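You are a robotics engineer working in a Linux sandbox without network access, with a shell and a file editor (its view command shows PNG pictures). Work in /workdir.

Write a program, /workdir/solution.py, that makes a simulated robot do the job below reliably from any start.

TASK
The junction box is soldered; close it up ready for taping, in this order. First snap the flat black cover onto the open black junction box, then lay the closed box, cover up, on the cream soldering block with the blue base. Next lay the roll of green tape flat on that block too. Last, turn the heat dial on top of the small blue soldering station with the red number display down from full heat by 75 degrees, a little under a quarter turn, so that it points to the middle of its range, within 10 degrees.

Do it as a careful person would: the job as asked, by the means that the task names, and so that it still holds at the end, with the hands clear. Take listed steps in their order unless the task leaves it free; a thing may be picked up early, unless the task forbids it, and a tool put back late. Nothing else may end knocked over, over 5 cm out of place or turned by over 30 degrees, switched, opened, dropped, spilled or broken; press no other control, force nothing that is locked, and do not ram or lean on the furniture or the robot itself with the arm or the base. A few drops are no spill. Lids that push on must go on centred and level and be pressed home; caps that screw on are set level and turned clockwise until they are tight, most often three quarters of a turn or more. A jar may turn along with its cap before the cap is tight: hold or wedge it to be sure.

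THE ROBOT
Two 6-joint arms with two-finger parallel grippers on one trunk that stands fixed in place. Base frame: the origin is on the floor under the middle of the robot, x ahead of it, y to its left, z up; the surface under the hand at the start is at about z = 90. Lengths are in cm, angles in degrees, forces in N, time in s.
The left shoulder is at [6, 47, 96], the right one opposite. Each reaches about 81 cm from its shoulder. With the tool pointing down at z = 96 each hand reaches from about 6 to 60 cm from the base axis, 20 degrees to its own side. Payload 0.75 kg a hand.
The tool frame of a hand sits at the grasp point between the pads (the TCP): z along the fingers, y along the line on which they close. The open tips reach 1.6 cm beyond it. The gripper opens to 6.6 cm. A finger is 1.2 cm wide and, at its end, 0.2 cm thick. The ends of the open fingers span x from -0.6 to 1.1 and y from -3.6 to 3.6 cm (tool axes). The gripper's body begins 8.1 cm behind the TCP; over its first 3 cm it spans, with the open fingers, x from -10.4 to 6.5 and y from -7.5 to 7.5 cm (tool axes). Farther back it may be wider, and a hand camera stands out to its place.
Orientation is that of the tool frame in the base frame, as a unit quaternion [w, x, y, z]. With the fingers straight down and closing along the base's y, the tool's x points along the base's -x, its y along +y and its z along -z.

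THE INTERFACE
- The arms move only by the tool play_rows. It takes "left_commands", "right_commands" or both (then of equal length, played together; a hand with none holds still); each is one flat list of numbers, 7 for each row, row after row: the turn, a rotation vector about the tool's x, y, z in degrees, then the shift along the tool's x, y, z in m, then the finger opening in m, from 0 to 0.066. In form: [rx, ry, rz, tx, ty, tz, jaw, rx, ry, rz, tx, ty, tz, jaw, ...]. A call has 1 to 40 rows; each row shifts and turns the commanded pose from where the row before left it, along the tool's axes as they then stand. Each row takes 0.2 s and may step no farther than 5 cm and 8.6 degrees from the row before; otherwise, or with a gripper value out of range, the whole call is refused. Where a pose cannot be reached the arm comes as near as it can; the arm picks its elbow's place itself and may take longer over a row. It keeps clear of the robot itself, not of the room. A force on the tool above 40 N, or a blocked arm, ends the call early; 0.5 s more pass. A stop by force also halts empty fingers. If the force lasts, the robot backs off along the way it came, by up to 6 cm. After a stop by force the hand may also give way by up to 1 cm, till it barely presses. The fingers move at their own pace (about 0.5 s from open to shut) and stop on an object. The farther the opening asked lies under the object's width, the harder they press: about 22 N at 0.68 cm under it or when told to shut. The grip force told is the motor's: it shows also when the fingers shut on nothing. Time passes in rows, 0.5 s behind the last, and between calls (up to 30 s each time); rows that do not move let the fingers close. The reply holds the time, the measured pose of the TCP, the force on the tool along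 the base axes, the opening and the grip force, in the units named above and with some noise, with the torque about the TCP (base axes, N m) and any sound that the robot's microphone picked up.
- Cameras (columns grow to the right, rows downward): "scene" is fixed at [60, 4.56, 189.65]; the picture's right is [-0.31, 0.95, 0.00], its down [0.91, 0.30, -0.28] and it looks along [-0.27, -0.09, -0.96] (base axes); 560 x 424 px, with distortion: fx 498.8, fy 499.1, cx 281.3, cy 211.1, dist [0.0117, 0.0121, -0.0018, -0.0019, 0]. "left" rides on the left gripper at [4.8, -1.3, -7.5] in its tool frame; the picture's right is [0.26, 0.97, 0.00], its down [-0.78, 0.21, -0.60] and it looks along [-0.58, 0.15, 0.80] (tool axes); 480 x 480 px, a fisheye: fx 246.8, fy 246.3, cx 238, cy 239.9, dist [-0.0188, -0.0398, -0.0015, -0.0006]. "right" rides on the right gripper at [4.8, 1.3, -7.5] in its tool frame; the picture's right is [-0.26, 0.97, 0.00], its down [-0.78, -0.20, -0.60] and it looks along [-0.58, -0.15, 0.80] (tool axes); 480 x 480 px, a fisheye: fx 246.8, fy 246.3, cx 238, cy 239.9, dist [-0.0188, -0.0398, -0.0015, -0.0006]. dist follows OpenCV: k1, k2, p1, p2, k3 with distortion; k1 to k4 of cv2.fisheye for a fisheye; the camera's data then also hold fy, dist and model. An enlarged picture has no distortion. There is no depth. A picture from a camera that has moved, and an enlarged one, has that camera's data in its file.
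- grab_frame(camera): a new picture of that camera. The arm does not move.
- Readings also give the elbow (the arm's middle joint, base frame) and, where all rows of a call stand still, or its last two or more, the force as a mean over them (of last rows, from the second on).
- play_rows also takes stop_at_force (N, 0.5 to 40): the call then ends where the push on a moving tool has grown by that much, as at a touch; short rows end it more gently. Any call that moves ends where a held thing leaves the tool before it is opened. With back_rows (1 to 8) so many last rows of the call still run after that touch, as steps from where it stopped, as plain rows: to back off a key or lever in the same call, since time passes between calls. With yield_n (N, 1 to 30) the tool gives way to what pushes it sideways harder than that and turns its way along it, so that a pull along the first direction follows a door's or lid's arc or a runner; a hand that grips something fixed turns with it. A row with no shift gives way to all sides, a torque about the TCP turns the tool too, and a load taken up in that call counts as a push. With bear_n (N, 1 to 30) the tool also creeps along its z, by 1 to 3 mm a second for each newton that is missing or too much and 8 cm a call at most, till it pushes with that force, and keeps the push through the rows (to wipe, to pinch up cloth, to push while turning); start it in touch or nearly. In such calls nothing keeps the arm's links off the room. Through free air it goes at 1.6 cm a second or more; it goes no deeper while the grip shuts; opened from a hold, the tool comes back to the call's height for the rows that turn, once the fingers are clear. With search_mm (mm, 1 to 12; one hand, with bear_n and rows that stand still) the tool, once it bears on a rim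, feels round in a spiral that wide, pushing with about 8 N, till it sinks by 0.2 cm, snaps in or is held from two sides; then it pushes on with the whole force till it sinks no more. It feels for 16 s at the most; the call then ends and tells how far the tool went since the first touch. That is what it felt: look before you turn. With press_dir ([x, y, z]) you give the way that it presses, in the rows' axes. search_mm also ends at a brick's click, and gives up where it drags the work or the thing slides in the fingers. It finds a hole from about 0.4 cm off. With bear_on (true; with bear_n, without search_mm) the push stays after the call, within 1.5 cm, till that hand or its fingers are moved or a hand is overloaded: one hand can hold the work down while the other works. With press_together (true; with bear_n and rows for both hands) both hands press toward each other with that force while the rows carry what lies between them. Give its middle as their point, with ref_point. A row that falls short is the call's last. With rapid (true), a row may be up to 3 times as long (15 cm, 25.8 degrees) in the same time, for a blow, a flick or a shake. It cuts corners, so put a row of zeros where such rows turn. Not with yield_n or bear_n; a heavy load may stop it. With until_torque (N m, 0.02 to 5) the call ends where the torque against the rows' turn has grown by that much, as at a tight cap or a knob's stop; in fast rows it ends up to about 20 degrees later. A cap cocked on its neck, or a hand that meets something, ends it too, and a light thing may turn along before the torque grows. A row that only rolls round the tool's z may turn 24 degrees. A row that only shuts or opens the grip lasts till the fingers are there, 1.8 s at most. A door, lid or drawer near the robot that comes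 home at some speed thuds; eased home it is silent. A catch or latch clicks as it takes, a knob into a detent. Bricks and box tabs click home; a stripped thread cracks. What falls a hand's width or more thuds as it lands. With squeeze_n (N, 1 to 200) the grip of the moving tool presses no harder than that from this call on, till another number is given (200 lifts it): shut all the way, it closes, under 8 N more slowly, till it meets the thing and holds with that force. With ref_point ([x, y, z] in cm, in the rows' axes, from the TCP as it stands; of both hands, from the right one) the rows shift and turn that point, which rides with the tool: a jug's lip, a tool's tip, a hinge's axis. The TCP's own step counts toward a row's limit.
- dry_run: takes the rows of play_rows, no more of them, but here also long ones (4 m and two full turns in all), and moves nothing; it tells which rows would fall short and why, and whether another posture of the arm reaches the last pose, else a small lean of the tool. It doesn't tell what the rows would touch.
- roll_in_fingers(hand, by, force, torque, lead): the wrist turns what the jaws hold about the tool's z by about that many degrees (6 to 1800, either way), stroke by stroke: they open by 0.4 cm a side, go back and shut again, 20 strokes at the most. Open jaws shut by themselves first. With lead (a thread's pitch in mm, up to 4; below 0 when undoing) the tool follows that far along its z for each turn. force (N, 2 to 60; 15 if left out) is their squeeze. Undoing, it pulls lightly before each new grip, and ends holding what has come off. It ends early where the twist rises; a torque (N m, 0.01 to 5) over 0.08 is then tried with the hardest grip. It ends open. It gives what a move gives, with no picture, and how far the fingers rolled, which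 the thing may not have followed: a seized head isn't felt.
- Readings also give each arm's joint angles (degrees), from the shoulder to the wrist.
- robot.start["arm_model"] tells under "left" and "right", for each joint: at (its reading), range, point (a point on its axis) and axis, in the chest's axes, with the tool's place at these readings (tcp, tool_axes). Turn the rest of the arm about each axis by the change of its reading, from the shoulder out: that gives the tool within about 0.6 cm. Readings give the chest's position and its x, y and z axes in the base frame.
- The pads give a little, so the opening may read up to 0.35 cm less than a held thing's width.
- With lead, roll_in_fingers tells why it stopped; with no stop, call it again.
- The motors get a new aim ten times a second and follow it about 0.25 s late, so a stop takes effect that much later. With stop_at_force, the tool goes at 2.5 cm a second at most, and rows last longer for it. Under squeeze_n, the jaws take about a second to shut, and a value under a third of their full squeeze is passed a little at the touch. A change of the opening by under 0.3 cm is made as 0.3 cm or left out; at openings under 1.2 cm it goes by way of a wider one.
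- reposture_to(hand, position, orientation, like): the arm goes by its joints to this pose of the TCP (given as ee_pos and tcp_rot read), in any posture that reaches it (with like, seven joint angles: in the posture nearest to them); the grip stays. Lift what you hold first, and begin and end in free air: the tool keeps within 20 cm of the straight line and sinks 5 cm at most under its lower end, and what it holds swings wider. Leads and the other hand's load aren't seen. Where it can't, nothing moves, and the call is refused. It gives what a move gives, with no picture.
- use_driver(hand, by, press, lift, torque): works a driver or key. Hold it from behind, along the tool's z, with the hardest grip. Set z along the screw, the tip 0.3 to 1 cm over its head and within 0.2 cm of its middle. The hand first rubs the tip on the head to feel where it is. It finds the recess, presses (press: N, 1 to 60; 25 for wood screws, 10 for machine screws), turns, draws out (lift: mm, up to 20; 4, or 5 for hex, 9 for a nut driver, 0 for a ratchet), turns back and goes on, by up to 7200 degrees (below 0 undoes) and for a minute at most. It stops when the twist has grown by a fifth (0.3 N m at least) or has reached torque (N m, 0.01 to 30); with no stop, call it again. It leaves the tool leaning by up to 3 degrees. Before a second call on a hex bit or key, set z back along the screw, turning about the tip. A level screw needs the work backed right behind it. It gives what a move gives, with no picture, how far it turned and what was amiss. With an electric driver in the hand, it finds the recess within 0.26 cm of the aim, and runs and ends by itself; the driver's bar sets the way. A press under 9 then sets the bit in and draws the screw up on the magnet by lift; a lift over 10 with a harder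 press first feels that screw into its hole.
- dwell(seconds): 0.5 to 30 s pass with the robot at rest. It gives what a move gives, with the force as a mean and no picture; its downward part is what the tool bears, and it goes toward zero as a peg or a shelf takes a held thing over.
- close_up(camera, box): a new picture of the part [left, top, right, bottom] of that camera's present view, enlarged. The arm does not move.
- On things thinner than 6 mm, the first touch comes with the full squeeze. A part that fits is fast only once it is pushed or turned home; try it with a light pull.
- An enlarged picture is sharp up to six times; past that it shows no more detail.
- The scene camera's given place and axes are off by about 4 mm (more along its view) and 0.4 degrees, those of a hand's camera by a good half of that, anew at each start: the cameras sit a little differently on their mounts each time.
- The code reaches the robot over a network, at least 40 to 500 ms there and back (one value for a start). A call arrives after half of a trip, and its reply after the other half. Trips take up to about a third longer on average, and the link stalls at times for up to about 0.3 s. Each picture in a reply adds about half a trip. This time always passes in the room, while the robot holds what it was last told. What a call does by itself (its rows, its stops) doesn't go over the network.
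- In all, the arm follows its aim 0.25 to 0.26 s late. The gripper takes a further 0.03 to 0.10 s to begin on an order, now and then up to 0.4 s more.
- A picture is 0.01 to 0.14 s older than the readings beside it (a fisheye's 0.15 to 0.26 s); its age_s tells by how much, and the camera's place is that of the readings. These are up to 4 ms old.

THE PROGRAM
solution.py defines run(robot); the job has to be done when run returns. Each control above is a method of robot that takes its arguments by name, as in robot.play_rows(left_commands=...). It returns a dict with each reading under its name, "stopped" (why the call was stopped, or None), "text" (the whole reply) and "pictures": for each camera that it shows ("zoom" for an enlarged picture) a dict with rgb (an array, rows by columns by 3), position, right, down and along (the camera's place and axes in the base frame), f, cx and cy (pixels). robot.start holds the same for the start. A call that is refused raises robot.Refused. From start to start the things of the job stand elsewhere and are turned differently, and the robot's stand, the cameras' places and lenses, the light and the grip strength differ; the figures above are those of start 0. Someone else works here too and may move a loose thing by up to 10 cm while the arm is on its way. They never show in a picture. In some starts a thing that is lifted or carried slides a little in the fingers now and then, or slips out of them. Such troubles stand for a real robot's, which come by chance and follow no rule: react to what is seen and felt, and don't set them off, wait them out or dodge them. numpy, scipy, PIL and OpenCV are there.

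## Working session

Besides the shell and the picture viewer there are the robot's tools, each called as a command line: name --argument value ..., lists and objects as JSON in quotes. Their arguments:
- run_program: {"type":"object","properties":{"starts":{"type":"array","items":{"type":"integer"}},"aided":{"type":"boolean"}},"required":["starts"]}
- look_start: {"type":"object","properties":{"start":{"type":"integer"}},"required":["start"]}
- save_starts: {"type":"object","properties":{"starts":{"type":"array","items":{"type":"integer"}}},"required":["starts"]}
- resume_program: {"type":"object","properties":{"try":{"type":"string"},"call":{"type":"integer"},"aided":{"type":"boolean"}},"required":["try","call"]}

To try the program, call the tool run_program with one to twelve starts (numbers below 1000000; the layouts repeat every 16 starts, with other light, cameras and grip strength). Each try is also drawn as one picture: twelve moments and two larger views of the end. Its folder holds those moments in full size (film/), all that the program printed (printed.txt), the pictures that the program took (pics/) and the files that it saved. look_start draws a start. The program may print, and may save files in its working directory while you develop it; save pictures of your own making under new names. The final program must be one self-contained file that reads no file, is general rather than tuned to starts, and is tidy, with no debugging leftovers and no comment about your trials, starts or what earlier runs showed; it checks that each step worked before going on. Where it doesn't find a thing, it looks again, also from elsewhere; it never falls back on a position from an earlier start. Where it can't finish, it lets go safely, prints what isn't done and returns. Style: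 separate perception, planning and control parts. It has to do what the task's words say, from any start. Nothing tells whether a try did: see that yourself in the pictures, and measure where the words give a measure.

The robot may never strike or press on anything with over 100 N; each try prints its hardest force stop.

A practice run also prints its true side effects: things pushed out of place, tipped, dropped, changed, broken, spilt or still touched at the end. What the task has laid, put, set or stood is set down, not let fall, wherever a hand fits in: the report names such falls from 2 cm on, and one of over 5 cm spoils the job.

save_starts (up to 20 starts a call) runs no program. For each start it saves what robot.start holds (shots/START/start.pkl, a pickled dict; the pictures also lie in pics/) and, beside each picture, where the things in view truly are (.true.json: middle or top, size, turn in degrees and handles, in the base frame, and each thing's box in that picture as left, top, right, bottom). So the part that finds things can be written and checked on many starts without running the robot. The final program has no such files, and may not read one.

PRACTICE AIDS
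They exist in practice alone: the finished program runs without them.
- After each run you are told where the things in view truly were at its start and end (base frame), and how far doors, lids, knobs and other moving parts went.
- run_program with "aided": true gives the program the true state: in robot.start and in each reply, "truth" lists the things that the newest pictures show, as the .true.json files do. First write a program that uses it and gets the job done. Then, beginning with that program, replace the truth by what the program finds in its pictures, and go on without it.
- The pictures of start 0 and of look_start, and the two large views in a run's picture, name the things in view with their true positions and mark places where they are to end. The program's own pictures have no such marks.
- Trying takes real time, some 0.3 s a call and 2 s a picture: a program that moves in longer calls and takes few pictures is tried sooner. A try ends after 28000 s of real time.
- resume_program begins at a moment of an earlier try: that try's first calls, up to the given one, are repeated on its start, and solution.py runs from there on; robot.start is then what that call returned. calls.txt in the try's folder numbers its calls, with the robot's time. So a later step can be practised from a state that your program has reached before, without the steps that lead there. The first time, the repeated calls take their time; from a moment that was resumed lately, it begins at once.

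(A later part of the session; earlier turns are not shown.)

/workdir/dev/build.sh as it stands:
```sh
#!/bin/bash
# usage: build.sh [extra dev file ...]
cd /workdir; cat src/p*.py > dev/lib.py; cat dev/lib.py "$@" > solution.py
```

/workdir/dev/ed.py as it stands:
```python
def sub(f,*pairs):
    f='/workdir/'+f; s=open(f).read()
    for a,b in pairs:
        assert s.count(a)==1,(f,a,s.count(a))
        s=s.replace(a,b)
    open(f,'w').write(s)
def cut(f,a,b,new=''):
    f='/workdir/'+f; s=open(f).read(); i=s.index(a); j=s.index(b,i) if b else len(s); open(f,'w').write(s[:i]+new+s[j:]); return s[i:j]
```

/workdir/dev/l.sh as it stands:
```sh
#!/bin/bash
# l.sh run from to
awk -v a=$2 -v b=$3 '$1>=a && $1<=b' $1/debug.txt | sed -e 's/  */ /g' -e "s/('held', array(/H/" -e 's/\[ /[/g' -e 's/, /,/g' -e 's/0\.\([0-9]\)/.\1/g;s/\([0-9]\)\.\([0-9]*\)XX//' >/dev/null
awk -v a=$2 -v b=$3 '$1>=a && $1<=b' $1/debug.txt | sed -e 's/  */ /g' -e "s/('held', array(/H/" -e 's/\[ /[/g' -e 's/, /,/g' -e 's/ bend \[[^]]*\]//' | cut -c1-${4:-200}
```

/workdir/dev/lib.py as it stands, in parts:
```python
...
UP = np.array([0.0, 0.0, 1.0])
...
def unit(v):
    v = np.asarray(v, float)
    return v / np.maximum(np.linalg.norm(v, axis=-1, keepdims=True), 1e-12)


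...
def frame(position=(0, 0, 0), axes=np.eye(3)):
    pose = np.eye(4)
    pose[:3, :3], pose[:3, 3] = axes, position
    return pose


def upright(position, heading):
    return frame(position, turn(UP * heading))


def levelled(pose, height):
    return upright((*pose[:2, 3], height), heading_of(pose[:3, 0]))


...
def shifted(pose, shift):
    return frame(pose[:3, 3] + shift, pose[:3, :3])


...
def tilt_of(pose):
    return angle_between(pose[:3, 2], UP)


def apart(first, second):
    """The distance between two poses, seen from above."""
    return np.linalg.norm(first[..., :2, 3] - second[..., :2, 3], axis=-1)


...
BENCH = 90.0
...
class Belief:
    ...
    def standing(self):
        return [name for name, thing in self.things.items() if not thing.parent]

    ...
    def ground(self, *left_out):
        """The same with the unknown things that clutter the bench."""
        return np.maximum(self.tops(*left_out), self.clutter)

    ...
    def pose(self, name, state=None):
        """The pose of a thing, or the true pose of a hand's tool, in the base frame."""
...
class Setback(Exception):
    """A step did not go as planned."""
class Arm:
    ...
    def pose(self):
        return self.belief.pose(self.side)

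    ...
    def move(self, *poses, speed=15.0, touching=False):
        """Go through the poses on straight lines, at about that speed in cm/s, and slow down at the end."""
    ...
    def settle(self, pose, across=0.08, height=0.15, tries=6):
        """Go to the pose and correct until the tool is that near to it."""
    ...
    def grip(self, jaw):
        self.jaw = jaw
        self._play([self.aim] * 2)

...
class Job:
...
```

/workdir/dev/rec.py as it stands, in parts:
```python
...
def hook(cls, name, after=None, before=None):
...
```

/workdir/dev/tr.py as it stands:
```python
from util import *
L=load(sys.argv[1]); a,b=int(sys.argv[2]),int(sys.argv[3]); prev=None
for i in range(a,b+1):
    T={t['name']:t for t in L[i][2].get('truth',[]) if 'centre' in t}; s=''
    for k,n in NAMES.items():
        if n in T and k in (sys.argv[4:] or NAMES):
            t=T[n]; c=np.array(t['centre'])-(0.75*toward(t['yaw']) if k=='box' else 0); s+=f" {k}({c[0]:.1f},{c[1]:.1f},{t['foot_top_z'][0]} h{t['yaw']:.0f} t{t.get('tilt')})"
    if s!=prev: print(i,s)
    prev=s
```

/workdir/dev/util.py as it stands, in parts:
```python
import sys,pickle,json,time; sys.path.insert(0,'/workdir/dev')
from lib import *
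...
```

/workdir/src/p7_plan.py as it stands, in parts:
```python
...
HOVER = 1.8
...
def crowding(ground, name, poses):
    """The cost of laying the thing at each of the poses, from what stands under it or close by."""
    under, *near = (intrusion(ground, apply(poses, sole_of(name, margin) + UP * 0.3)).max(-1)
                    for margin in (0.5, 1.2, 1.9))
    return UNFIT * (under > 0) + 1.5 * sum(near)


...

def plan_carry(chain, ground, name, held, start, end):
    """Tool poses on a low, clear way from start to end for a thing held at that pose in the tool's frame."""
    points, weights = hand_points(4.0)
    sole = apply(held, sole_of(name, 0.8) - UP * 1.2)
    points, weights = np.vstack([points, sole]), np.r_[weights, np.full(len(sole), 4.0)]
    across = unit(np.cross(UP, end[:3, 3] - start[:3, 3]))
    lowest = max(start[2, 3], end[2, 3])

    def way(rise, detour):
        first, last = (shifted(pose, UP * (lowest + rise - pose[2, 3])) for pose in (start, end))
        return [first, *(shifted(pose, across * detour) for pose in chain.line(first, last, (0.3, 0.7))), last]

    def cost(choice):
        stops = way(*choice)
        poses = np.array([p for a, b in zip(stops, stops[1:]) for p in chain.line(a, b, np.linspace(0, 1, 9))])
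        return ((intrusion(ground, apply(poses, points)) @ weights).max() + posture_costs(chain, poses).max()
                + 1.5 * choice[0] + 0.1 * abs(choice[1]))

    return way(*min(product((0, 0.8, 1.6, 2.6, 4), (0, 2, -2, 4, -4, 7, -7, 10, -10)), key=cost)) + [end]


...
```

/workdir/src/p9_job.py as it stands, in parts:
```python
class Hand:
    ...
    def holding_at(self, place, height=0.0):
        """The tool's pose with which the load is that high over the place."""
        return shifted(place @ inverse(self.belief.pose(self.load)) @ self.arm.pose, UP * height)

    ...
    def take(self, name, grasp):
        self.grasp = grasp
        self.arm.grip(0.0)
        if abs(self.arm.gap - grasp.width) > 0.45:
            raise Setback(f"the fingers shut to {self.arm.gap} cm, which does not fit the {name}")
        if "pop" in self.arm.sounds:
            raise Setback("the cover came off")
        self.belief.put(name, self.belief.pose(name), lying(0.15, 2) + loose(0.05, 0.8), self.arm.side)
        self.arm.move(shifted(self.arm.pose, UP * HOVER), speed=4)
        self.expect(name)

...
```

run_program --starts '[554,8,5,12]' --aided true

```text
start 554: the program ran to its end; ended at 401 s after 233 calls; force stops 0; side effects: none; picture: runs/039_start554/film.png
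truly, at the start (base frame, cm): middle junction box middle [35.9, -7.8, 90.8], turned 20.0 degrees; soldering block top [59.0, 9.0, 92.0], turned -92.0 degrees; insulating tape middle [42.6, 24.4, 90.9], turned 81.0 degrees; soldering heat dial middle [73.0, -20.0, 98.5], turned to 75.0 degrees (shut -75.0, open 75.0); flux dish middle [37.0, 15.0, 91.4], turned -90.0 degrees; soldering iron cord middle [45.1, -22.2, 90.8]; soldering iron middle [53.8, -13.3, 95.0], turned -90.0 degrees; middle junction box lid middle [37.0, -1.0, 90.3], turned -90.0 degrees; soldering iron stand middle [55.8, -13.5, 93.6], turned -90.0 degrees; soldering tip cleaner middle [59.5, -6.5, 92.1], turned -90.0 degrees; soldering block middle [59.0, 9.0, 91.0], turned -92.0 degrees; grey bench drawer middle [45.2, 10.0, 73.9], slid to 0.0 (shut 0.0, open 36.0); test button middle [65.5, 32.5, 105.6], slid to -0.0 (shut 0.0, open 0.5)
truly, at the end (base frame, cm): middle junction box middle [58.4, 5.9, 92.8], turned 117.0 degrees; soldering block top [59.0, 9.0, 92.0], turned -92.0 degrees; insulating tape middle [58.0, 14.0, 92.9], turned 94.0 degrees; soldering heat dial middle [73.0, -20.0, 98.5], turned to 0.1 degrees (shut -75.0, open 75.0); soldering iron cord middle [45.1, -22.2, 90.8]; flux dish middle [37.0, 15.0, 91.4], turned -90.0 degrees
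truly, parts that move: soldering heat dial turns from -75 (shut) to 75 (open) degrees: 75 at the start, 0.1 to 75 on the way, 0.1 at the end; grey bench drawer slides from 0 (shut) to 360 (open) mm: 0 at the start, 0 to 0 on the way, 0 at the end; test button slides from 0 (shut) to 5 (open) mm: -0 at the start, -0 to -0 on the way, -0 at the end; cell tester power switch turns from 8 (shut) to -8 (open) degrees: 8 at the start, 8 to 8 on the way, 8 at the end; cell tester drawer slides from 0 (shut) to 165 (open) mm: 0 at the start, 0 to 0 on the way, 0 at the end; cell tester probe bars slides from 0 (shut) to 16 (open) mm: -0 at the start, -0 to -0 on the way, -0 at the end; air valve lever turns from 0 (shut) to 90 (open) degrees: 90 at the start, 90 to 90 on the way, 90 at the end
Setback: forced cover
Setback: the box is not where it was
Setback: forced closed box
Setback: forced tape

start 8: the program ran to its end; ended at 343 s after 234 calls; force stops 0; side effects: none; picture: runs/039_start8/film.png
truly, at the start (base frame, cm): middle junction box middle [42.5, 5.4, 90.8], turned 142.0 degrees; soldering block top [57.9, 16.7, 92.0], turned 86.0 degrees; insulating tape middle [31.7, 11.7, 90.9], turned 95.0 degrees; soldering heat dial middle [68.0, -15.0, 98.5], turned to 75.0 degrees (shut -75.0, open 75.0); flux dish middle [32.0, 20.0, 91.4], turned -90.0 degrees; middle junction box lid middle [32.0, 4.0, 90.3], turned -90.0 degrees; soldering iron middle [48.7, -8.3, 95.0], turned -90.0 degrees; soldering iron cord middle [40.1, -17.2, 90.8]; soldering iron stand middle [50.7, -8.5, 93.6], turned -90.0 degrees; soldering tip cleaner middle [54.5, -1.5, 92.1], turned -90.0 degrees; soldering block middle [57.9, 16.7, 91.0], turned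 86.0 degrees; test button middle [60.5, 37.5, 105.6], slid to -0.0 (shut 0.0, open 0.5); grey bench drawer middle [40.2, 15.0, 73.9], slid to 0.0 (shut 0.0, open 36.0); cell tester power switch middle [60.5, 43.5, 105.7], turned to 8.0 degrees (shut 8.0, open -8.0)
truly, at the end (base frame, cm): middle junction box middle [57.0, 13.1, 92.8], turned 131.0 degrees; soldering block top [57.9, 16.7, 92.0], turned 86.0 degrees; insulating tape middle [57.0, 21.5, 92.9], turned 122.0 degrees; soldering heat dial middle [68.0, -15.0, 98.5], turned to -0.4 degrees (shut -75.0, open 75.0); flux dish middle [32.0, 20.0, 91.4], turned -90.0 degrees; soldering iron cord middle [40.1, -17.2, 90.8]
truly, parts that move: soldering heat dial turns from -75 (shut) to 75 (open) degrees: 75 at the start, -0.4 to 75 on the way, -0.4 at the end; test button slides from 0 (shut) to 5 (open) mm: -0 at the start, -0 to -0 on the way, -0 at the end; grey bench drawer slides from 0 (shut) to 360 (open) mm: 0 at the start, 0 to 0 on the way, 0 at the end; cell tester power switch turns from 8 (shut) to -8 (open) degrees: 8 at the start, 8 to 8 on the way, 8 at the end; cell tester drawer slides from 0 (shut) to 165 (open) mm: 0 at the start, 0 to 0 on the way, 0 at the end; stop button slides from 0 (shut) to 5 (open) mm: -0 at the start, -0 to -0 on the way, -0 at the end; air valve lever turns from 0 (shut) to 90 (open) degrees: 90 at the start, 90 to 90 on the way, 90 at the end
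Setback: forced cover
Setback: forced closed box
Setback: forced tape

start 5: the program ran to its end; ended at 339 s after 242 calls; force stops 0; side effects: none; picture: runs/039_start5/film.png
truly, at the start (base frame, cm): middle junction box middle [43.6, 2.9, 90.8], turned -67.0 degrees; soldering block top [59.0, 14.0, 92.0], turned -92.0 degrees; insulating tape middle [45.5, 12.8, 90.9], turned 96.0 degrees; soldering heat dial middle [73.0, -15.0, 98.5], turned to 75.0 degrees (shut -75.0, open 75.0); flux dish middle [37.0, 20.0, 91.4], turned -90.0 degrees; middle junction box lid middle [37.0, 4.0, 90.3], turned -90.0 degrees; soldering iron cord middle [45.1, -17.2, 90.8]; soldering iron middle [53.7, -8.3, 95.0], turned -90.0 degrees; soldering block middle [59.0, 14.0, 91.0], turned -92.0 degrees; soldering iron stand middle [55.7, -8.5, 93.6], turned -90.0 degrees; soldering tip cleaner middle [59.5, -1.5, 92.1], turned -90.0 degrees; grey bench drawer middle [45.2, 15.0, 73.9], slid to 0.0 (shut 0.0, open 36.0); test button middle [65.5, 37.5, 105.6], slid to -0.0 (shut 0.0, open 0.5); cell tester power switch middle [65.5, 43.5, 105.7], turned to 8.0 degrees (shut 8.0, open -8.0)
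truly, at the end (base frame, cm): middle junction box middle [59.4, 9.3, 92.8], turned -47.0 degrees; soldering block top [59.0, 14.0, 92.0], turned -92.0 degrees; insulating tape middle [59.4, 18.0, 92.9], turned 120.0 degrees; soldering heat dial middle [73.0, -15.0, 98.5], turned to 0.5 degrees (shut -75.0, open 75.0); flux dish middle [37.0, 20.0, 91.4], turned -90.0 degrees; soldering iron cord middle [45.1, -17.2, 90.8]
truly, parts that move: soldering heat dial turns from -75 (shut) to 75 (open) degrees: 75 at the start, 0.5 to 75 on the way, 0.5 at the end; grey bench drawer slides from 0 (shut) to 360 (open) mm: 0 at the start, 0 to 0 on the way, 0 at the end; test button slides from 0 (shut) to 5 (open) mm: -0 at the start, -0 to -0 on the way, -0 at the end; cell tester power switch turns from 8 (shut) to -8 (open) degrees: 8 at the start, 8 to 8 on the way, 8 at the end; cell tester drawer slides from 0 (shut) to 165 (open) mm: 0 at the start, 0 to 0 on the way, 0 at the end; stop button slides from 0 (shut) to 5 (open) mm: -0 at the start, -0 to -0 on the way, -0 at the end; cell tester probe bars slides from 0 (shut) to 16 (open) mm: -0 at the start, -0 to -0 on the way, -0 at the end; start button slides from 0 (shut) to 5 (open) mm: -0 at the start, -0 to -0 on the way, -0 at the end
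Setback: forced cover
Setback: the left arm stopped: stopped in row 11 (left hand): the held thing left the tool; the commanded pose is now the measured one
Setback: forced closed box
Setback: forced tape

start 12: the program ran to its end; ended at 590 s after 385 calls; force stops 0; side effects: none; picture: runs/039_start12/film.png
truly, at the start (base frame, cm): middle junction box middle [37.5, 6.9, 90.8], turned 106.0 degrees; soldering block top [58.1, 17.2, 92.0], turned -88.0 degrees; insulating tape middle [40.6, 16.8, 90.9], turned 17.0 degrees; soldering heat dial middle [68.0, -15.0, 98.5], turned to 75.0 degrees (shut -75.0, open 75.0); flux dish middle [32.0, 20.0, 91.4], turned -90.0 degrees; middle junction box lid middle [32.0, 4.0, 90.3], turned -90.0 degrees; soldering iron middle [48.7, -8.3, 95.0], turned -90.0 degrees; soldering iron cord middle [40.1, -17.2, 90.8]; soldering iron stand middle [50.7, -8.5, 93.6], turned -90.0 degrees; soldering tip cleaner middle [54.5, -1.5, 92.1], turned -90.0 degrees; soldering block middle [58.1, 17.2, 91.0], turned -88.0 degrees; test button middle [60.5, 37.5, 105.6], slid to -0.0 (shut 0.0, open 0.5); grey bench drawer middle [40.2, 15.0, 73.9], slid to 0.0 (shut 0.0, open 36.0)
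truly, at the end (base frame, cm): middle junction box middle [43.3, 25.7, 90.8], turned 167.0 degrees; soldering block top [58.1, 17.2, 92.0], turned -88.0 degrees; insulating tape middle [40.6, 16.8, 90.9], turned 17.0 degrees; soldering heat dial middle [68.0, -15.0, 98.5], turned to 75.0 degrees (shut -75.0, open 75.0); flux dish middle [32.0, 20.0, 91.4], turned -90.0 degrees; soldering iron cord middle [40.1, -17.2, 90.8]; test button middle [60.5, 37.5, 105.6], slid to -0.0 (shut 0.0, open 0.5); cell tester power switch middle [60.5, 43.5, 105.7], turned to 8.0 degrees (shut 8.0, open -8.0)
truly, parts that move: soldering heat dial turns from -75 (shut) to 75 (open) degrees: 75 at the start, 75 to 75 on the way, 75 at the end; test button slides from 0 (shut) to 5 (open) mm: -0 at the start, -0 to -0 on the way, -0 at the end; grey bench drawer slides from 0 (shut) to 360 (open) mm: 0 at the start, 0 to 0 on the way, 0 at the end; cell tester power switch turns from 8 (shut) to -8 (open) degrees: 8 at the start, 8 to 8 on the way, 8 at the end; cell tester drawer slides from 0 (shut) to 165 (open) mm: 0 at the start, 0 to 0 on the way, 0 at the end; stop button slides from 0 (shut) to 5 (open) mm: -0 at the start, -0 to -0 on the way, -0 at the end; roller dial turns from -60 (shut) to 60 (open) degrees: 0 at the start, 0 to 0 on the way, 0 at the end; main switch turns from -90 (shut) to 0 (open) degrees: 0 at the start, 0 to 0 on the way, 0 at the end
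Setback: forced cover
Setback: the left arm stopped: stopped in row 6 (left hand): the held thing left the tool; the commanded pose is now the measured one
Setback: forced box
Setback: the left arm stopped: stopped in row 4 (left hand): the held thing left the tool; the commanded pose is now the measured one
Setback: the cover is not to be seen
Setback: the cover is not to be seen
Setback: the cover is not to be seen
Setback: the cover is not to be seen
Setback: the cover is not to be seen
Setback: the cover is not to be seen
Setback: the cover is not to be seen
Setback: the cover is not to be seen
Setback: the cover is not to be seen
Setback: the cover is not to be seen
Setback: the cover is not to be seen
Setback: the cover is not to be seen
Not done: snap the cover onto the box.
Not done: lay the closed box on the block.
Not done: lay the tape on the block.
Not done: turn the dial to the middle.
```

```bash
cd /workdir && bash dev/l.sh runs/039_start12 14 135 170 | grep -vE " mv |block there|station there|see scene \['(block|station|tape)|tape there" | head -80; python3 dev/tr.py runs/039_start12 20 130 box cover
```

```text
14 see scene ['cover'] box:71/0/0 cover:169/0/0 chi 4 
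14 verify cover there 0.86 (31.77,4.79,90.00 h90 t0)
14 PLAN cover cost 0.3 left lean 10 x 0 open 5.2 to (37.45,6.97,91.37 h106 t0)
16 see left ['cover'] leftF:44/0/4 block:19/0/0 tape:4/0/0 box:62/0/0 cover:59/0/0 chi 7 [0.77 -0.24 -0.17 0.42 0.47 2.39] 
18 see left ['cover'] leftF:44/0/0 block:7/0/0 box:78/1/0 cover:81/0/0 chi 3 [-0.13 0.01 0.08 0.12 -0.15 -0.12] 
21 see left [] leftF:45/0/0 box:64/1/7 cover:96/0/0 chi 5 [-0.17 0.04 0.11 0.18 0.01 -0.05] 
23 grip 0.0 3.78
25 see left ['cover'] leftF:25/0/0 block:4/0/0 box:74/0/5 cover:78/0/3 chi 1 [-0. -0.01 0.01 0.05 -0.01 -0.01] H[-0. ,0.01,-0.01,0.39,0.42,0.1 ]))
25 way [31.82 3.71 94.97] [33.56 4.35 94.97] [35.88 5.2 94.97] [37.62 5.84 94.97] [37.62 5.84 94.97]
26 SETBACK forced cover
27 grip 0.0 3.78
29 PLAN aside (43.53,24.47,90.00 h167 t0)
30 way [37.69 5.93 95.4 ] [39.61 11.44 95.4 ] [42.18 18.79 95.4 ] [44.11 24.31 95.4 ] [44.11 24.31 93.6 ]
31 !! None stopped in row 6 (left hand): the held thing left the tool; the commanded pose is now the measured one
31 SETBACK the left arm stopped: stopped in row 6 (left hand): the held thing left the tool; the commanded pose is now the measured one
32 grip 0.0 0.0
33 grip 5.25 5.23
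41 see scene ['box'] tape:1/0/0 box:141/0/47 chi 0 
41 verify box there 0.88 (37.48,6.47,90.01 h107 t0)
43 see scene ['cover'] tape:58/0/0 box:75/0/2 cover:128/0/5 chi 7 
43 verify cover there 0.95 (38.37,10.92,90.27 h138 t37)
43 PLAN box cost 8.9 left lean 0 x 0 open 5.0 to (31.67,3.52,90.00 h137 t0)
45 see left ['box'] leftF:48/0/0 block:32/0/0 station:9/6/0 tape:32/2/0 box:49/0/2 cover:35/0/0 chi 15 [-0.07 -0.06 -0.04 -0.21 0.52 -0.11] 
47 see left ['box'] leftF:48/0/0 block:23/0/0 station:5/8/0 tape:27/0/0 box:70/0/2 cover:48/0/0 chi 7 [-0.04 -0.05 0.06 -0.11 -0.03 -0.06] 
51 see left [] leftF:44/0/0 block:13/0/0 station:7/12/0 tape:22/0/0 box:88/0/4 cover:36/5/12 chi 4 [-0. 0.01 0.02 0.01 0.1 0.15] 
53 grip 0.0 3.51
55 see left ['box'] leftF:30/0/0 block:16/0/0 station:2/3/0 tape:20/6/0 box:63/0/1 cover:35/8/12 RUNG1 chi 32 [0.06 0.12 0.05 0.17 -0.1 -0. ] H[-0.07,0.01,-1.22,-0.06,-1.
55 SETBACK forced box
56 grip 0.0 3.47
58 PLAN aside (43.54,24.36,90.00 h167 t0)
59 way [37.7 5.68 96.91] [41.54 10.57 96.91] [44.15 17.97 96.91] [44.22 24.19 96.91] [44.22 24.19 94.85]
63 !! None stopped in row 4 (left hand): the held thing left the tool; the commanded pose is now the measured one
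63 SETBACK the left arm stopped: stopped in row 4 (left hand): the held thing left the tool; the commanded pose is now the measured one
64 grip 0.0 0.2
65 grip 5.0 4.99
73 see scene ['box'] block:32/0/0 tape:35/0/0 box:151/0/1 chi 1 
73 verify box there 0.95 (43.80,25.95,90.00 h167 t0)
75 see scene ['cover'] tape:55/0/3 cover:43/91/41 NO chi 8 
75 verify cover gone 0.11 (38.38,10.90,90.84 h138 t38)
76 see scene ['cover'] tape:44/0/0 cover:180/0/0 chi 3 
76 verify cover unclear 0.34 (39.25,9.75,90.00 h138 t0)
77 see scene ['cover'] block:37/0/0 tape:34/0/0 box:24/0/0 cover:32/9/14 chi 6 
77 verify cover unclear 0.59 (44.14,25.71,91.65 h168 t0)
79 see left [] leftF:45/1/3 block:33/0/0 station:21/10/2 chi 1 [0.07 0.08 0.14 0.14 -0.05 -0.19] 
79 see left ['cover'] leftF:46/0/3 block:33/0/0 station:21/10/2 cover:27/0/0 chi 7 [-0.31 -0.07 -0.21 0.14 0.37 -0.33] 
79 verify cover unclear 0.52 (38.75,10.00,90.00 h144 t0)
81 see left [] leftF:48/0/1 block:63/0/0 station:8/1/1 chi 3 [-0.18 0.2 -0.03 0.11 0.09 -0.25] 
83 see left [] leftF:48/0/0 block:13/5/2 station:2/0/0 chi 22 [-0.38 0.31 0.25 -0.02 -0.17 -0.19] 
87 see right [] rightF:38/1/0 block:37/0/0 station:32/9/7 tape:23/1/0 box:9/0/0 chi 2 [-0.61 -0.27 -0.33 0.75 -1.99 -1.87] 
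87 see right ['cover'] rightF:38/1/0 block:37/0/0 station:31/10/7 tape:23/1/0 box:9/0/0 cover:20/0/0 chi 2 [-0. -0.09 -0.05 -0.18 0.05 -0.03] 
87 verify cover unclear 0.49 (39.25,9.00,90.00 h144 t0)
89 see right [] rightF:49/0/1 block:29/0/0 station:62/14/13 chi 16 [0.15 0.34 0.23 0.79 0. 0.28] 
91 see right [] rightF:50/0/0 station:54/3/5 chi 6 [-0.07 -0.05 0.03 0.19 0.15 -0.3 ] 
93 SETBACK the cover is not to be seen
99 see scene ['box'] block:33/0/0 tape:33/0/0 box:150/0/2 chi 1 
99 verify box there 0.95 (44.34,25.70,90.00 h167 t0)
101 see scene ['cover'] tape:44/0/0 cover:180/0/0 chi 3 
101 verify cover unclear 0.34 (39.75,9.50,90.00 h138 t0)
102 see scene ['cover'] block:37/0/0 tape:34/0/0 box:24/0/0 cover:23/8/46 NO chi 5 
102 verify cover unclear 0.63 (44.64,25.46,91.65 h168 t0)
103 see scene ['cover'] tape:65/0/0 box:22/0/0 cover:3/71/19 NO chi 8 
103 verify cover gone 0.36 (42.73,17.08,91.89 h90 t0)
105 see left [] leftF:45/1/3 block:32/0/0 station:20/9/2 chi 2 [0.07 -0.03 -0.06 0.14 0.09 0.42] 
105 see left ['cover'] leftF:44/1/3 block:32/1/0 station:19/10/2 tape:2/0/0 cover:27/0/0 chi 7 [-0.23 -0.1 -0.21 0.05 0.37 -0.16] 
105 verify cover unclear 0.56 (39.50,9.75,90.00 h138 t0)
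107 see left [] leftF:48/0/0 block:61/2/0 station:10/1/1 box:1/0/0 chi 7 [0.07 -0.11 0.1 0.02 -0.19 -0.32] 
109 see left [] leftF:45/0/3 block:21/0/0 station:3/0/0 chi 24 [-0.2 -0.45 -0.14 -0.61 0.37 -0.22] 
113 see right [] rightF:41/0/0 block:34/0/0 station:36/8/13 tape:24/0/0 box:10/0/0 chi 3 [-0.05 0.13 -0.12 -0.22 -0.38 0.05] 
113 see right ['cover'] rightF:41/0/0 block:34/0/0 station:37/8/12 tape:24/0/0 box:10/0/0 cover:18/0/0 chi 1 [0. -0.03 -0.02 -0.07 0.03 -0.02] 
113 verify cover unclear 0.44 (39.00,9.00,90.00 h144 t0)
113 see right ['cover'] rightF:41/0/0 block:34/0/0 station:35/9/13 tape:24/0/0 box:10/0/0 cover:15/0/9 chi 3 [0.01 0.03 0. 0.03 0. 0. ] 
113 verify cover unclear 0.22 (48.00,-7.75,90.00 h0 t0)
115 see right [] rightF:49/0/1 block:29/0/0 station:67/10/15 chi 6 [0.03 0.08 0.11 0.41 0.1 0.01] 
117 see right [] rightF:50/0/0 station:53/4/5 chi 5 [-0.05 -0.06 -0.02 0.15 0.26 -0.17] 
119 SETBACK the cover is not to be seen
125 see scene ['box'] block:33/0/0 tape:33/0/0 box:150/0/2 chi 1 
125 verify box there 0.95 (44.20,25.82,90.00 h167 t0)
127 see scene ['cover'] tape:47/0/0 cover:175/0/0 chi 2 
127 verify cover unclear 0.36 (39.50,9.75,90.00 h144 t0)
128 see scene ['cover'] block:39/0/0 tape:34/0/0 box:23/0/0 cover:3/12/41 NO chi 5 
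20  box(37.7,6.2,90.0 h106 t0) cover(32.0,4.0,90.0 h-90 t0)
24  box(37.7,6.2,90.0 h106 t0) cover(32.1,4.1,91.8 h-90 t0)
26  box(37.7,6.2,90.0 h106 t0) cover(37.8,6.2,93.0 h-73 t1)
30  box(37.7,6.2,90.0 h106 t0) cover(37.9,6.3,93.2 h-73 t2)
31  box(37.7,6.2,90.0 h107 t0) cover(38.7,10.7,89.8 h-42 t37)
48  box(37.7,6.2,90.0 h107 t0) cover(38.7,10.8,89.8 h-42 t37)
50  box(37.7,6.2,90.0 h107 t0) cover(38.6,10.8,89.8 h-39 t37)
52  box(37.7,6.2,90.0 h107 t0) cover(38.6,11.0,89.8 h-38 t37)
53  box(37.7,6.2,90.0 h107 t0) cover(38.5,11.0,89.8 h-39 t38)
54  box(37.7,6.1,90.2 h107 t1) cover(38.5,10.8,89.8 h-42 t43)
56  box(37.7,6.0,90.4 h107 t1) cover(38.5,10.7,89.8 h-43 t47)
59  box(37.7,6.1,93.0 h107 t1) cover(39.1,9.5,90.0 h-39 t180)
60  box(43.8,23.9,91.0 h167 t7) cover(39.1,9.5,90.0 h-39 t180)
61  box(43.8,23.9,90.0 h167 t7) cover(39.1,9.5,90.0 h-39 t180)
62  box(43.8,23.9,89.9 h167 t7) cover(39.1,9.5,90.0 h-39 t180)
63  box(44.0,25.5,90.0 h167 t0) cover(39.1,9.5,90.0 h-39 t180)
83  box(44.0,25.5,90.0 h167 t0)
85  box(44.0,25.5,90.0 h167 t0) cover(39.1,9.5,90.0 h-39 t180)
90  box(44.0,25.5,90.0 h167 t0)
104  box(44.0,25.5,90.0 h167 t0) cover(39.1,9.5,90.0 h-39 t180)
109  box(44.0,25.5,90.0 h167 t0)
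112  box(44.0,25.5,90.0 h167 t0) cover(39.1,9.5,90.0 h-39 t180)
116  box(44.0,25.5,90.0 h167 t0)
130  box(44.0,25.5,90.0 h167 t0) cover(39.1,9.5,90.0 h-39 t180)
```

```bash
cd /workdir && cat dev/inj.py | head -40; python3 - <<'EOF'
import sys; sys.path.insert(0,'/workdir/dev')
from ed import *
sub('src/p7_plan.py',
('''def plan_carry(chain, ground, name, held, start, end):
''','''def plan_lift(belief, name):
    """The shifts by which the thing is lifted. Lest it tip over one that leans on it, it is first drawn clear."""
    for other in map(belief.pose, belief.standing()):
        if tilt_of(other) > 10 and apart(other, belief.pose(name)) < 8:
            away = -2.5 * unit(other[:3, 2] * (1, 1, 0))
            return [away + UP * 0.2, away + UP * HOVER]
    return [UP * HOVER]


def plan_carry(chain, ground, name, held, start, end):
'''))
sub('src/p9_job.py',
('''        self.arm.move(shifted(self.arm.pose, UP * HOVER), speed=4)
''','''        self.arm.move(*(shifted(self.arm.pose, shift) for shift in plan_lift(self.belief, name)), speed=4)
'''))
EOF
cat > dev/inj3.py <<'EOF'
_done = []
def _drop(h, seat):
    if not _done:
        _done.append(1); b = h.belief; rng = np.random.default_rng(int(REC.start['left_ee_pos'][0] * 100))
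        g = b.ground('box'); opts = [b.pose('box') @ frame((rng.uniform(-2.5, 2.5), s * rng.uniform(2.5, 3.1), 0)) @ seat @ upright((0, 0, 0), rng.uniform(-20, 20)) for s in (1, -1)]
        p = opts[int(np.argmin(crowding(g, 'cover', np.array([levelled(o, BENCH) for o in opts]))))]
        h.arm.settle(h.holding_at(p, 1.6), 0.2, 0.3); h.arm.grip(4.6); raise Setback('forced drop')
hook(Hand, 'press_home', before=_drop)
EOF
bash dev/build.sh dev/rec.py dev/inj3.py
```

```text
# test only: drop each thing once on its way, at an awkward spot
RNG = np.random.default_rng(); DROPPED = {'box', 'tape'}; _carry = Hand.carry
def carry(self, place):
    name = self.load
    if name in DROPPED: return _carry(self, place)
    DROPPED.add(name)
    held = inverse(self.arm.pose) @ self.belief.pose(name); ch = self.arm.chain
    if name == 'cover':
        mode = 1
        off = np.r_[RNG.uniform(-0.3, 0.3, 2), 0] if mode == 0 else np.array([RNG.uniform(-2, 2), RNG.choice([-1, 1]) * RNG.uniform(1.7, 2.6), 0])
        dbg('NOTE drop cover', off)
        _carry(self, place @ upright(off, RNG.uniform(-15, 15) * (mode > 0)))
        if mode == 0: self.belief.put('box', self.belief.pose('box') @ frame((0, 1.3, 0)), lying(0.05, 1))
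    else:
        way = plan_carry(ch, self.belief.ground(), name, held, self.arm.pose, self.holding_at(place, HOVER))
        P = [p for a, b in zip(way, way[1:4]) for p in ch.line(a, b, np.linspace(0, 1, 30))]
        d = np.array([(np.abs((inverse(self.belief.pose('block')) @ p @ held)[:2, 3]) - (10.3, 6.25)).max() for p in P]); want = RNG.uniform(-0.3, 1.8)
        k = np.argmin(np.abs(d - want)); dbg('NOTE drop', name, round(d[k], 1))
        self.arm.move(*way[:k // 30 + 1], P[k], speed=9)
    self.arm.grip(self.arm.gap + 1.0); self.arm.grip(0.0)
    raise Setback('injected slip')
Hand.carry = carry
_init = Job.__init__
def init(self, robot): _init(self, robot); self.steps = self.steps[:2]
Job.__init__ = init; Job.ROUNDS = 8
```

run_program --starts '[12,3,7,13,0,15]' --aided true

```text
start 12: the program ran to its end; ended at 258 s after 196 calls; force stops 0; side effects: none; picture: runs/040_start12/film.png
truly, at the start (base frame, cm): middle junction box middle [37.5, 6.9, 90.8], turned 106.0 degrees; soldering block top [58.1, 17.2, 92.0], turned -88.0 degrees; insulating tape middle [40.6, 16.8, 90.9], turned 17.0 degrees; soldering heat dial middle [68.0, -15.0, 98.5], turned to 75.0 degrees (shut -75.0, open 75.0); flux dish middle [32.0, 20.0, 91.4], turned -90.0 degrees; middle junction box lid middle [32.0, 4.0, 90.3], turned -90.0 degrees; soldering iron middle [48.7, -8.3, 95.0], turned -90.0 degrees; soldering iron cord middle [40.1, -17.2, 90.8]; soldering iron stand middle [50.7, -8.5, 93.6], turned -90.0 degrees; soldering tip cleaner middle [54.5, -1.5, 92.1], turned -90.0 degrees; soldering block middle [58.1, 17.2, 91.0], turned -88.0 degrees; test button middle [60.5, 37.5, 105.6], slid to -0.0 (shut 0.0, open 0.5); grey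 bench drawer middle [40.2, 15.0, 73.9], slid to 0.0 (shut 0.0, open 36.0)
truly, at the end (base frame, cm): middle junction box middle [57.4, 13.5, 92.8], turned 137.0 degrees; soldering block top [58.1, 17.2, 92.0], turned -88.0 degrees; insulating tape middle [57.9, 21.1, 92.9], turned 33.0 degrees; soldering heat dial middle [68.0, -15.0, 98.5], turned to -0.9 degrees (shut -75.0, open 75.0); flux dish middle [32.0, 20.0, 91.4], turned -90.0 degrees; soldering iron cord middle [40.1, -17.2, 90.8]
truly, parts that move: soldering heat dial turns from -75 (shut) to 75 (open) degrees: 75 at the start, -0.9 to 75 on the way, -0.9 at the end; test button slides from 0 (shut) to 5 (open) mm: -0 at the start, -0 to -0 on the way, -0 at the end; grey bench drawer slides from 0 (shut) to 360 (open) mm: 0 at the start, 0 to 0 on the way, 0 at the end; cell tester power switch turns from 8 (shut) to -8 (open) degrees: 8 at the start, 8 to 8 on the way, 8 at the end; cell tester drawer slides from 0 (shut) to 165 (open) mm: 0 at the start, 0 to 0 on the way, 0 at the end; air valve lever turns from 0 (shut) to 90 (open) degrees: 90 at the start, 90 to 90 on the way, 90 at the end
Setback: the box is not where it was
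Setback: forced drop

start 3: the program ran to its end; ended at 241 s after 158 calls; force stops 0; side effects: none; picture: runs/040_start3/film.png
truly, at the start (base frame, cm): middle junction box middle [41.3, 18.4, 90.8], turned 165.0 degrees; soldering block top [59.3, 20.7, 92.0], turned 82.0 degrees; insulating tape middle [41.1, 34.1, 90.9], turned -26.0 degrees; soldering heat dial middle [68.0, -10.0, 98.5], turned to 75.0 degrees (shut -75.0, open 75.0); flux dish middle [32.0, 25.0, 91.4], turned -90.0 degrees; middle junction box lid middle [32.0, 9.0, 90.3], turned -90.0 degrees; soldering iron middle [48.8, -3.3, 95.0], turned -90.0 degrees; test button middle [60.5, 42.5, 105.6], slid to -0.0 (shut 0.0, open 0.5); soldering block middle [59.3, 20.7, 91.0], turned 82.0 degrees; soldering tip cleaner middle [54.5, 3.5, 92.1], turned -90.0 degrees; soldering iron stand middle [50.8, -3.5, 93.6], turned -90.0 degrees; grey bench drawer middle [40.2, 20.0, 73.9], slid to 0.0 (shut 0.0, open 36.0); soldering iron cord middle [40.1, -12.2, 90.8]
truly, at the end (base frame, cm): middle junction box middle [58.0, 17.3, 92.8], turned 127.0 degrees; soldering block top [59.3, 20.7, 92.0], turned 82.0 degrees; insulating tape middle [59.1, 25.7, 92.9], turned 3.0 degrees; soldering heat dial middle [68.0, -10.0, 98.5], turned to 1.1 degrees (shut -75.0, open 75.0); flux dish middle [32.0, 25.0, 91.4], turned -90.0 degrees; test button middle [60.5, 42.5, 105.6], slid to -0.0 (shut 0.0, open 0.5); soldering iron cord middle [40.1, -12.2, 90.8]
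truly, parts that move: soldering heat dial turns from -75 (shut) to 75 (open) degrees: 75 at the start, 1 to 75 on the way, 1.1 at the end; test button slides from 0 (shut) to 5 (open) mm: -0 at the start, -0 to -0 on the way, -0 at the end; grey bench drawer slides from 0 (shut) to 360 (open) mm: 0 at the start, 0 to 0 on the way, 0 at the end; cell tester power switch turns from 8 (shut) to -8 (open) degrees: 8 at the start, 8 to 8 on the way, 8 at the end; cell tester drawer slides from 0 (shut) to 165 (open) mm: 0 at the start, 0 to 0 on the way, 0 at the end; stop button slides from 0 (shut) to 5 (open) mm: -0 at the start, -0 to -0 on the way, -0 at the end; gauge needle turns from -135 (shut) to 135 (open) degrees: 27 at the start, 27 to 27 on the way, 27 at the end; air valve lever turns from 0 (shut) to 90 (open) degrees: 90 at the start, 90 to 90 on the way, 90 at the end
Setback: forced drop

start 7: the program ran to its end; ended at 278 s after 187 calls; force stops 0; side effects: none; picture: runs/040_start7/film.png
truly, at the start (base frame, cm): middle junction box middle [38.7, 7.5, 90.8], turned 75.0 degrees; soldering block top [61.0, 24.1, 92.0], turned -99.0 degrees; insulating tape middle [45.5, 25.3, 90.9], turned -143.0 degrees; soldering heat dial middle [68.0, -10.0, 98.5], turned to 75.0 degrees (shut -75.0, open 75.0); soldering iron cord middle [40.1, -12.2, 90.8]; soldering iron middle [48.7, -3.3, 95.0], turned -90.0 degrees; middle junction box lid middle [32.0, 9.0, 90.3], turned -90.0 degrees; flux dish middle [32.0, 25.0, 91.4], turned -90.0 degrees; soldering iron stand middle [50.7, -3.5, 93.6], turned -90.0 degrees; soldering tip cleaner middle [54.5, 3.5, 92.1], turned -90.0 degrees; test button middle [60.5, 42.5, 105.6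], slid to -0.0 (shut 0.0, open 0.5); soldering block middle [61.0, 24.1, 91.0], turned -99.0 degrees; grey bench drawer middle [40.2, 20.0, 73.9], slid to 0.0 (shut 0.0, open 36.0); cell tester power switch middle [60.5, 48.5, 105.7], turned to 8.0 degrees (shut 8.0, open -8.0)
truly, at the end (base frame, cm): middle junction box middle [59.9, 22.1, 92.8], turned 141.0 degrees; soldering block top [61.0, 24.1, 92.0], turned -99.0 degrees; insulating tape middle [60.6, 29.2, 92.9], turned 147.0 degrees; soldering heat dial middle [68.0, -10.0, 98.5], turned to 0.8 degrees (shut -75.0, open 75.0); flux dish middle [32.0, 25.0, 91.4], turned -90.0 degrees; test button middle [60.5, 42.5, 105.6], slid to -0.0 (shut 0.0, open 0.5); cell tester power switch middle [60.5, 48.5, 105.7], turned to 8.0 degrees (shut 8.0, open -8.0); soldering iron cord middle [40.1, -12.2, 90.8]
truly, parts that move: soldering heat dial turns from -75 (shut) to 75 (open) degrees: 75 at the start, 0.7 to 75 on the way, 0.8 at the end; test button slides from 0 (shut) to 5 (open) mm: -0 at the start, -0 to -0 on the way, -0 at the end; grey bench drawer slides from 0 (shut) to 360 (open) mm: 0 at the start, 0 to 0 on the way, 0 at the end; cell tester power switch turns from 8 (shut) to -8 (open) degrees: 8 at the start, 8 to 8 on the way, 8 at the end; stop button slides from 0 (shut) to 5 (open) mm: -0 at the start, -0 to -0 on the way, -0 at the end; cell tester drawer slides from 0 (shut) to 165 (open) mm: 0 at the start, 0 to 0 on the way, 0 at the end; cell tester probe bars slides from 0 (shut) to 16 (open) mm: -0 at the start, -0 to -0 on the way, -0 at the end; start button slides from 0 (shut) to 5 (open) mm: -0 at the start, -0 to -0 on the way, -0 at the end
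Setback: forced drop

start 13: the program ran to its end; ended at 247 s after 182 calls; force stops 0; side effects: none; picture: runs/040_start13/film.png
truly, at the start (base frame, cm): middle junction box middle [40.3, 2.6, 90.8], turned 75.0 degrees; soldering block top [56.9, 19.1, 92.0], turned -74.0 degrees; insulating tape middle [40.8, 21.8, 90.9], turned 77.0 degrees; soldering heat dial middle [68.0, -15.0, 98.5], turned to 75.0 degrees (shut -75.0, open 75.0); middle junction box lid middle [32.0, 4.0, 90.3], turned -90.0 degrees; flux dish middle [32.0, 20.0, 91.4], turned -90.0 degrees; soldering iron middle [48.7, -8.3, 95.0], turned -90.0 degrees; soldering iron cord middle [40.1, -17.2, 90.8]; soldering iron stand middle [50.7, -8.5, 93.6], turned -90.0 degrees; soldering tip cleaner middle [54.5, -1.5, 92.1], turned -90.0 degrees; soldering block middle [56.9, 19.1, 91.0], turned -74.0 degrees; test button middle [60.5, 37.5, 105.6], slid to -0.0 (shut 0.0, open 0.5); cell tester power switch middle [60.5, 43.5, 105.7], turned to 8.0 degrees (shut 8.0, open -8.0); grey bench drawer middle [40.2, 15.0, 73.9], slid to 0.0 (shut 0.0, open 36.0)
truly, at the end (base frame, cm): middle junction box middle [57.3, 15.7, 92.8], turned 152.0 degrees; soldering block top [56.9, 19.1, 92.0], turned -74.0 degrees; insulating tape middle [55.3, 23.8, 92.9], turned 79.0 degrees; soldering heat dial middle [68.0, -15.0, 98.5], turned to -0.2 degrees (shut -75.0, open 75.0); flux dish middle [32.0, 20.0, 91.4], turned -90.0 degrees; soldering iron cord middle [40.1, -17.2, 90.8]; cell tester power switch middle [60.5, 43.5, 105.7], turned to 8.0 degrees (shut 8.0, open -8.0); test button middle [60.5, 37.5, 105.6], slid to -0.0 (shut 0.0, open 0.5)
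truly, parts that move: soldering heat dial turns from -75 (shut) to 75 (open) degrees: 75 at the start, -0.2 to 75 on the way, -0.2 at the end; test button slides from 0 (shut) to 5 (open) mm: -0 at the start, -0 to -0 on the way, -0 at the end; cell tester power switch turns from 8 (shut) to -8 (open) degrees: 8 at the start, 8 to 8 on the way, 8 at the end; grey bench drawer slides from 0 (shut) to 360 (open) mm: 0 at the start, 0 to 0 on the way, 0 at the end; cell tester drawer slides from 0 (shut) to 165 (open) mm: 0 at the start, 0 to 0 on the way, 0 at the end; cell tester probe bars slides from 0 (shut) to 16 (open) mm: -0 at the start, -0 to -0 on the way, -0 at the end; air valve lever turns from 0 (shut) to 90 (open) degrees: 90 at the start, 90 to 90 on the way, 90 at the end
Setback: forced drop

start 0: the program ran to its end; ended at 338 s after 223 calls; force stops 0; side effects: none; picture: runs/040_start0/film.png
truly, at the start (base frame, cm): middle junction box middle [39.9, 0.6, 90.8], turned -167.0 degrees; soldering block top [57.5, 14.7, 92.0], turned -91.0 degrees; insulating tape middle [43.8, 25.3, 90.9], turned 168.0 degrees; soldering heat dial middle [68.0, -15.0, 98.5], turned to 75.0 degrees (shut -75.0, open 75.0); flux dish middle [32.0, 20.0, 91.4], turned -90.0 degrees; middle junction box lid middle [32.0, 4.0, 90.3], turned -90.0 degrees; soldering iron middle [48.8, -8.3, 95.0], turned -90.0 degrees; soldering iron cord middle [40.1, -17.2, 90.8]; soldering iron stand middle [50.8, -8.5, 93.6], turned -90.0 degrees; soldering block middle [57.5, 14.7, 91.0], turned -91.0 degrees; soldering tip cleaner middle [54.5, -1.5, 92.1], turned -90.0 degrees; test button middle [60.5, 37.5, 105.6], slid to -0.0 (shut 0.0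, open 0.5); grey bench drawer middle [40.2, 15.0, 73.9], slid to 0.0 (shut 0.0, open 36.0)
truly, at the end (base frame, cm): middle junction box middle [57.8, 10.1, 92.8], turned -46.0 degrees; soldering block top [57.5, 14.7, 92.0], turned -91.0 degrees; insulating tape middle [56.7, 19.7, 92.9], turned -172.0 degrees; soldering heat dial middle [68.0, -15.0, 98.5], turned to 0.5 degrees (shut -75.0, open 75.0); flux dish middle [32.0, 20.0, 91.4], turned -90.0 degrees; soldering iron cord middle [40.1, -17.2, 90.8]; test button middle [60.5, 37.5, 105.6], slid to -0.0 (shut 0.0, open 0.5)
truly, parts that move: soldering heat dial turns from -75 (shut) to 75 (open) degrees: 75 at the start, 0.4 to 75 on the way, 0.5 at the end; test button slides from 0 (shut) to 5 (open) mm: -0 at the start, -0 to -0 on the way, -0 at the end; grey bench drawer slides from 0 (shut) to 360 (open) mm: 0 at the start, 0 to 0 on the way, 0 at the end; cell tester power switch turns from 8 (shut) to -8 (open) degrees: 8 at the start, 8 to 8 on the way, 8 at the end; stop button slides from 0 (shut) to 5 (open) mm: -0 at the start, -0 to -0 on the way, -0 at the end; cell tester drawer slides from 0 (shut) to 165 (open) mm: 0 at the start, 0 to 0 on the way, 0 at the end; cell tester probe bars slides from 0 (shut) to 16 (open) mm: -0 at the start, -0 to -0 on the way, -0 at the end; air valve lever turns from 0 (shut) to 90 (open) degrees: 90 at the start, 90 to 90 on the way, 90 at the end
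Setback: forced drop
Setback: the left arm stopped: stopped in row 10 (left hand): the held thing left the tool; the commanded pose is now the measured one

start 15: the program ran to its end; ended at 238 s after 156 calls; force stops 0; side effects: none; picture: runs/040_start15/film.png
truly, at the start (base frame, cm): middle junction box middle [41.1, 3.4, 90.8], turned -106.0 degrees; soldering block top [59.3, 18.0, 92.0], turned 75.0 degrees; insulating tape middle [41.0, 16.0, 90.9], turned -90.0 degrees; soldering heat dial middle [68.0, -15.0, 98.5], turned to 75.0 degrees (shut -75.0, open 75.0); flux dish middle [32.0, 20.0, 91.4], turned -90.0 degrees; middle junction box lid middle [32.0, 4.0, 90.3], turned -90.0 degrees; soldering iron middle [48.7, -8.3, 95.0], turned -90.0 degrees; soldering iron cord middle [40.1, -17.2, 90.8]; soldering iron stand middle [50.7, -8.5, 93.6], turned -90.0 degrees; soldering tip cleaner middle [54.5, -1.5, 92.1], turned -90.0 degrees; soldering block middle [59.3, 18.0, 91.0], turned 75.0 degrees; test button middle [60.5, 37.5, 105.6], slid to -0.0 (shut 0.0, open 0.5); grey bench drawer middle [40.2, 15.0, 73.9], slid to 0.0 (shut 0.0, open 36.0); cell tester power switch middle [60.5, 43.5, 105.7], turned to 8.0 degrees (shut 8.0, open -8.0); cell tester drawer middle [60.2, 47.5, 93.1], slid to 0.0 (shut 0.0, open 16.5)
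truly, at the end (base frame, cm): middle junction box middle [58.4, 16.2, 92.8], turned -14.0 degrees; soldering block top [59.3, 18.0, 92.0], turned 75.0 degrees; insulating tape middle [59.7, 23.0, 92.9], turned -137.0 degrees; soldering heat dial middle [68.0, -15.0, 98.5], turned to 1.1 degrees (shut -75.0, open 75.0); flux dish middle [32.0, 20.0, 91.4], turned -90.0 degrees; soldering iron cord middle [40.1, -17.2, 90.8]; test button middle [60.5, 37.5, 105.6], slid to -0.0 (shut 0.0, open 0.5); cell tester power switch middle [60.5, 43.5, 105.7], turned to 8.0 degrees (shut 8.0, open -8.0)
truly, parts that move: soldering heat dial turns from -75 (shut) to 75 (open) degrees: 75 at the start, 0 to 75 on the way, 1.1 at the end; test button slides from 0 (shut) to 5 (open) mm: -0 at the start, -0 to -0 on the way, -0 at the end; grey bench drawer slides from 0 (shut) to 360 (open) mm: 0 at the start, 0 to 0 on the way, 0 at the end; cell tester power switch turns from 8 (shut) to -8 (open) degrees: 8 at the start, 8 to 8 on the way, 8 at the end; cell tester drawer slides from 0 (shut) to 165 (open) mm: 0 at the start, 0 to 0 on the way, 0 at the end; air valve lever turns from 0 (shut) to 90 (open) degrees: 90 at the start, 90 to 90 on the way, 90 at the end
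Setback: forced drop
```

```bash
cd /workdir && for r in runs/040_*; do n=$(grep "forced drop" $r/debug.txt | awk '{print $1}'); echo == $r; bash dev/l.sh $r $n $((n+50)) 110 | grep -E "verify cover|PLAN (box|cover)|snap"; done
```

```text
== runs/040_start0
39 verify cover there 0.97 (40.93,5.94,90.00 h16 t0)
39 PLAN box cost 11.4 right lean 33 x 0 open 5.0 to (31.32,1.52,90.00 h-76 t0)
67 verify cover there 0.99 (41.64,6.21,89.99 h12 t0)
67 PLAN cover cost 0.8 left lean 18 x 0 open 5.2 to (31.63,1.62,91.37 h-77 t0)
== runs/040_start12
54 verify cover there 0.93 (42.89,2.26,90.00 h97 t0)
54 PLAN box cost 9.9 left lean 26 x 0 open 5.0 to (32.72,0.84,90.00 h106 t0)
81 verify cover there 0.96 (42.56,2.23,89.99 h102 t0)
81 PLAN cover cost 0.3 left lean 18 x 0 open 5.2 to (32.78,0.80,91.37 h107 t0)
== runs/040_start13
39 verify cover there 0.94 (36.10,4.39,90.00 h63 t0)
39 PLAN box cost 10.5 left lean 26 x 0 open 5.0 to (42.95,11.08,90.00 h135 t0)
66 verify cover there 0.92 (36.22,4.38,90.00 h66 t0)
66 PLAN cover cost 0.6 left lean 10 x 0 open 5.2 to (43.01,11.07,91.37 h135 t0)
== runs/040_start15
42 verify cover there 0.97 (45.61,3.65,90.00 h65 t0)
42 PLAN cover cost 8.0 left lean 40 x 2 open 5.2 to (40.99,4.68,91.37 h74 t0)
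60 !! snap None
== runs/040_start3
39 verify cover there 1.00 (37.91,13.63,90.00 h175 t0)
39 PLAN cover cost 3.8 left lean 18 x 0 open 4.7 to (40.54,18.23,91.37 h165 t0)
60 !! snap None
== runs/040_start7
40 verify cover there 0.89 (33.64,5.88,90.00 h81 t0)
40 PLAN box cost 10.3 left lean 26 x 0 open 5.0 to (41.49,12.51,90.00 h136 t0)
68 verify cover there 0.98 (34.09,5.99,90.00 h81 t0)
68 PLAN cover cost 0.4 left lean 10 x 0 open 5.2 to (41.74,12.40,91.37 h138 t0)
```

```bash
cd /workdir && sed -i 's/uniform(2.5, 3.1)/uniform(2.1, 2.5)/; s/holding_at(p, 1.6), 0.2, 0.3/holding_at(p, 0.6), 0.2, 0.2/; s/h.arm.settle(/h.arm.move(h.holding_at(p, 1.6), speed=6); h.arm.settle(/' dev/inj3.py && cat >> dev/inj3.py <<'EOF'
_init = Job.__init__
def init(self, robot): _init(self, robot); self.steps = self.steps[:1]
Job.__init__ = init; Job.ROUNDS = 7
EOF
bash dev/build.sh dev/rec.py dev/inj3.py
```

```text
(no output)
```

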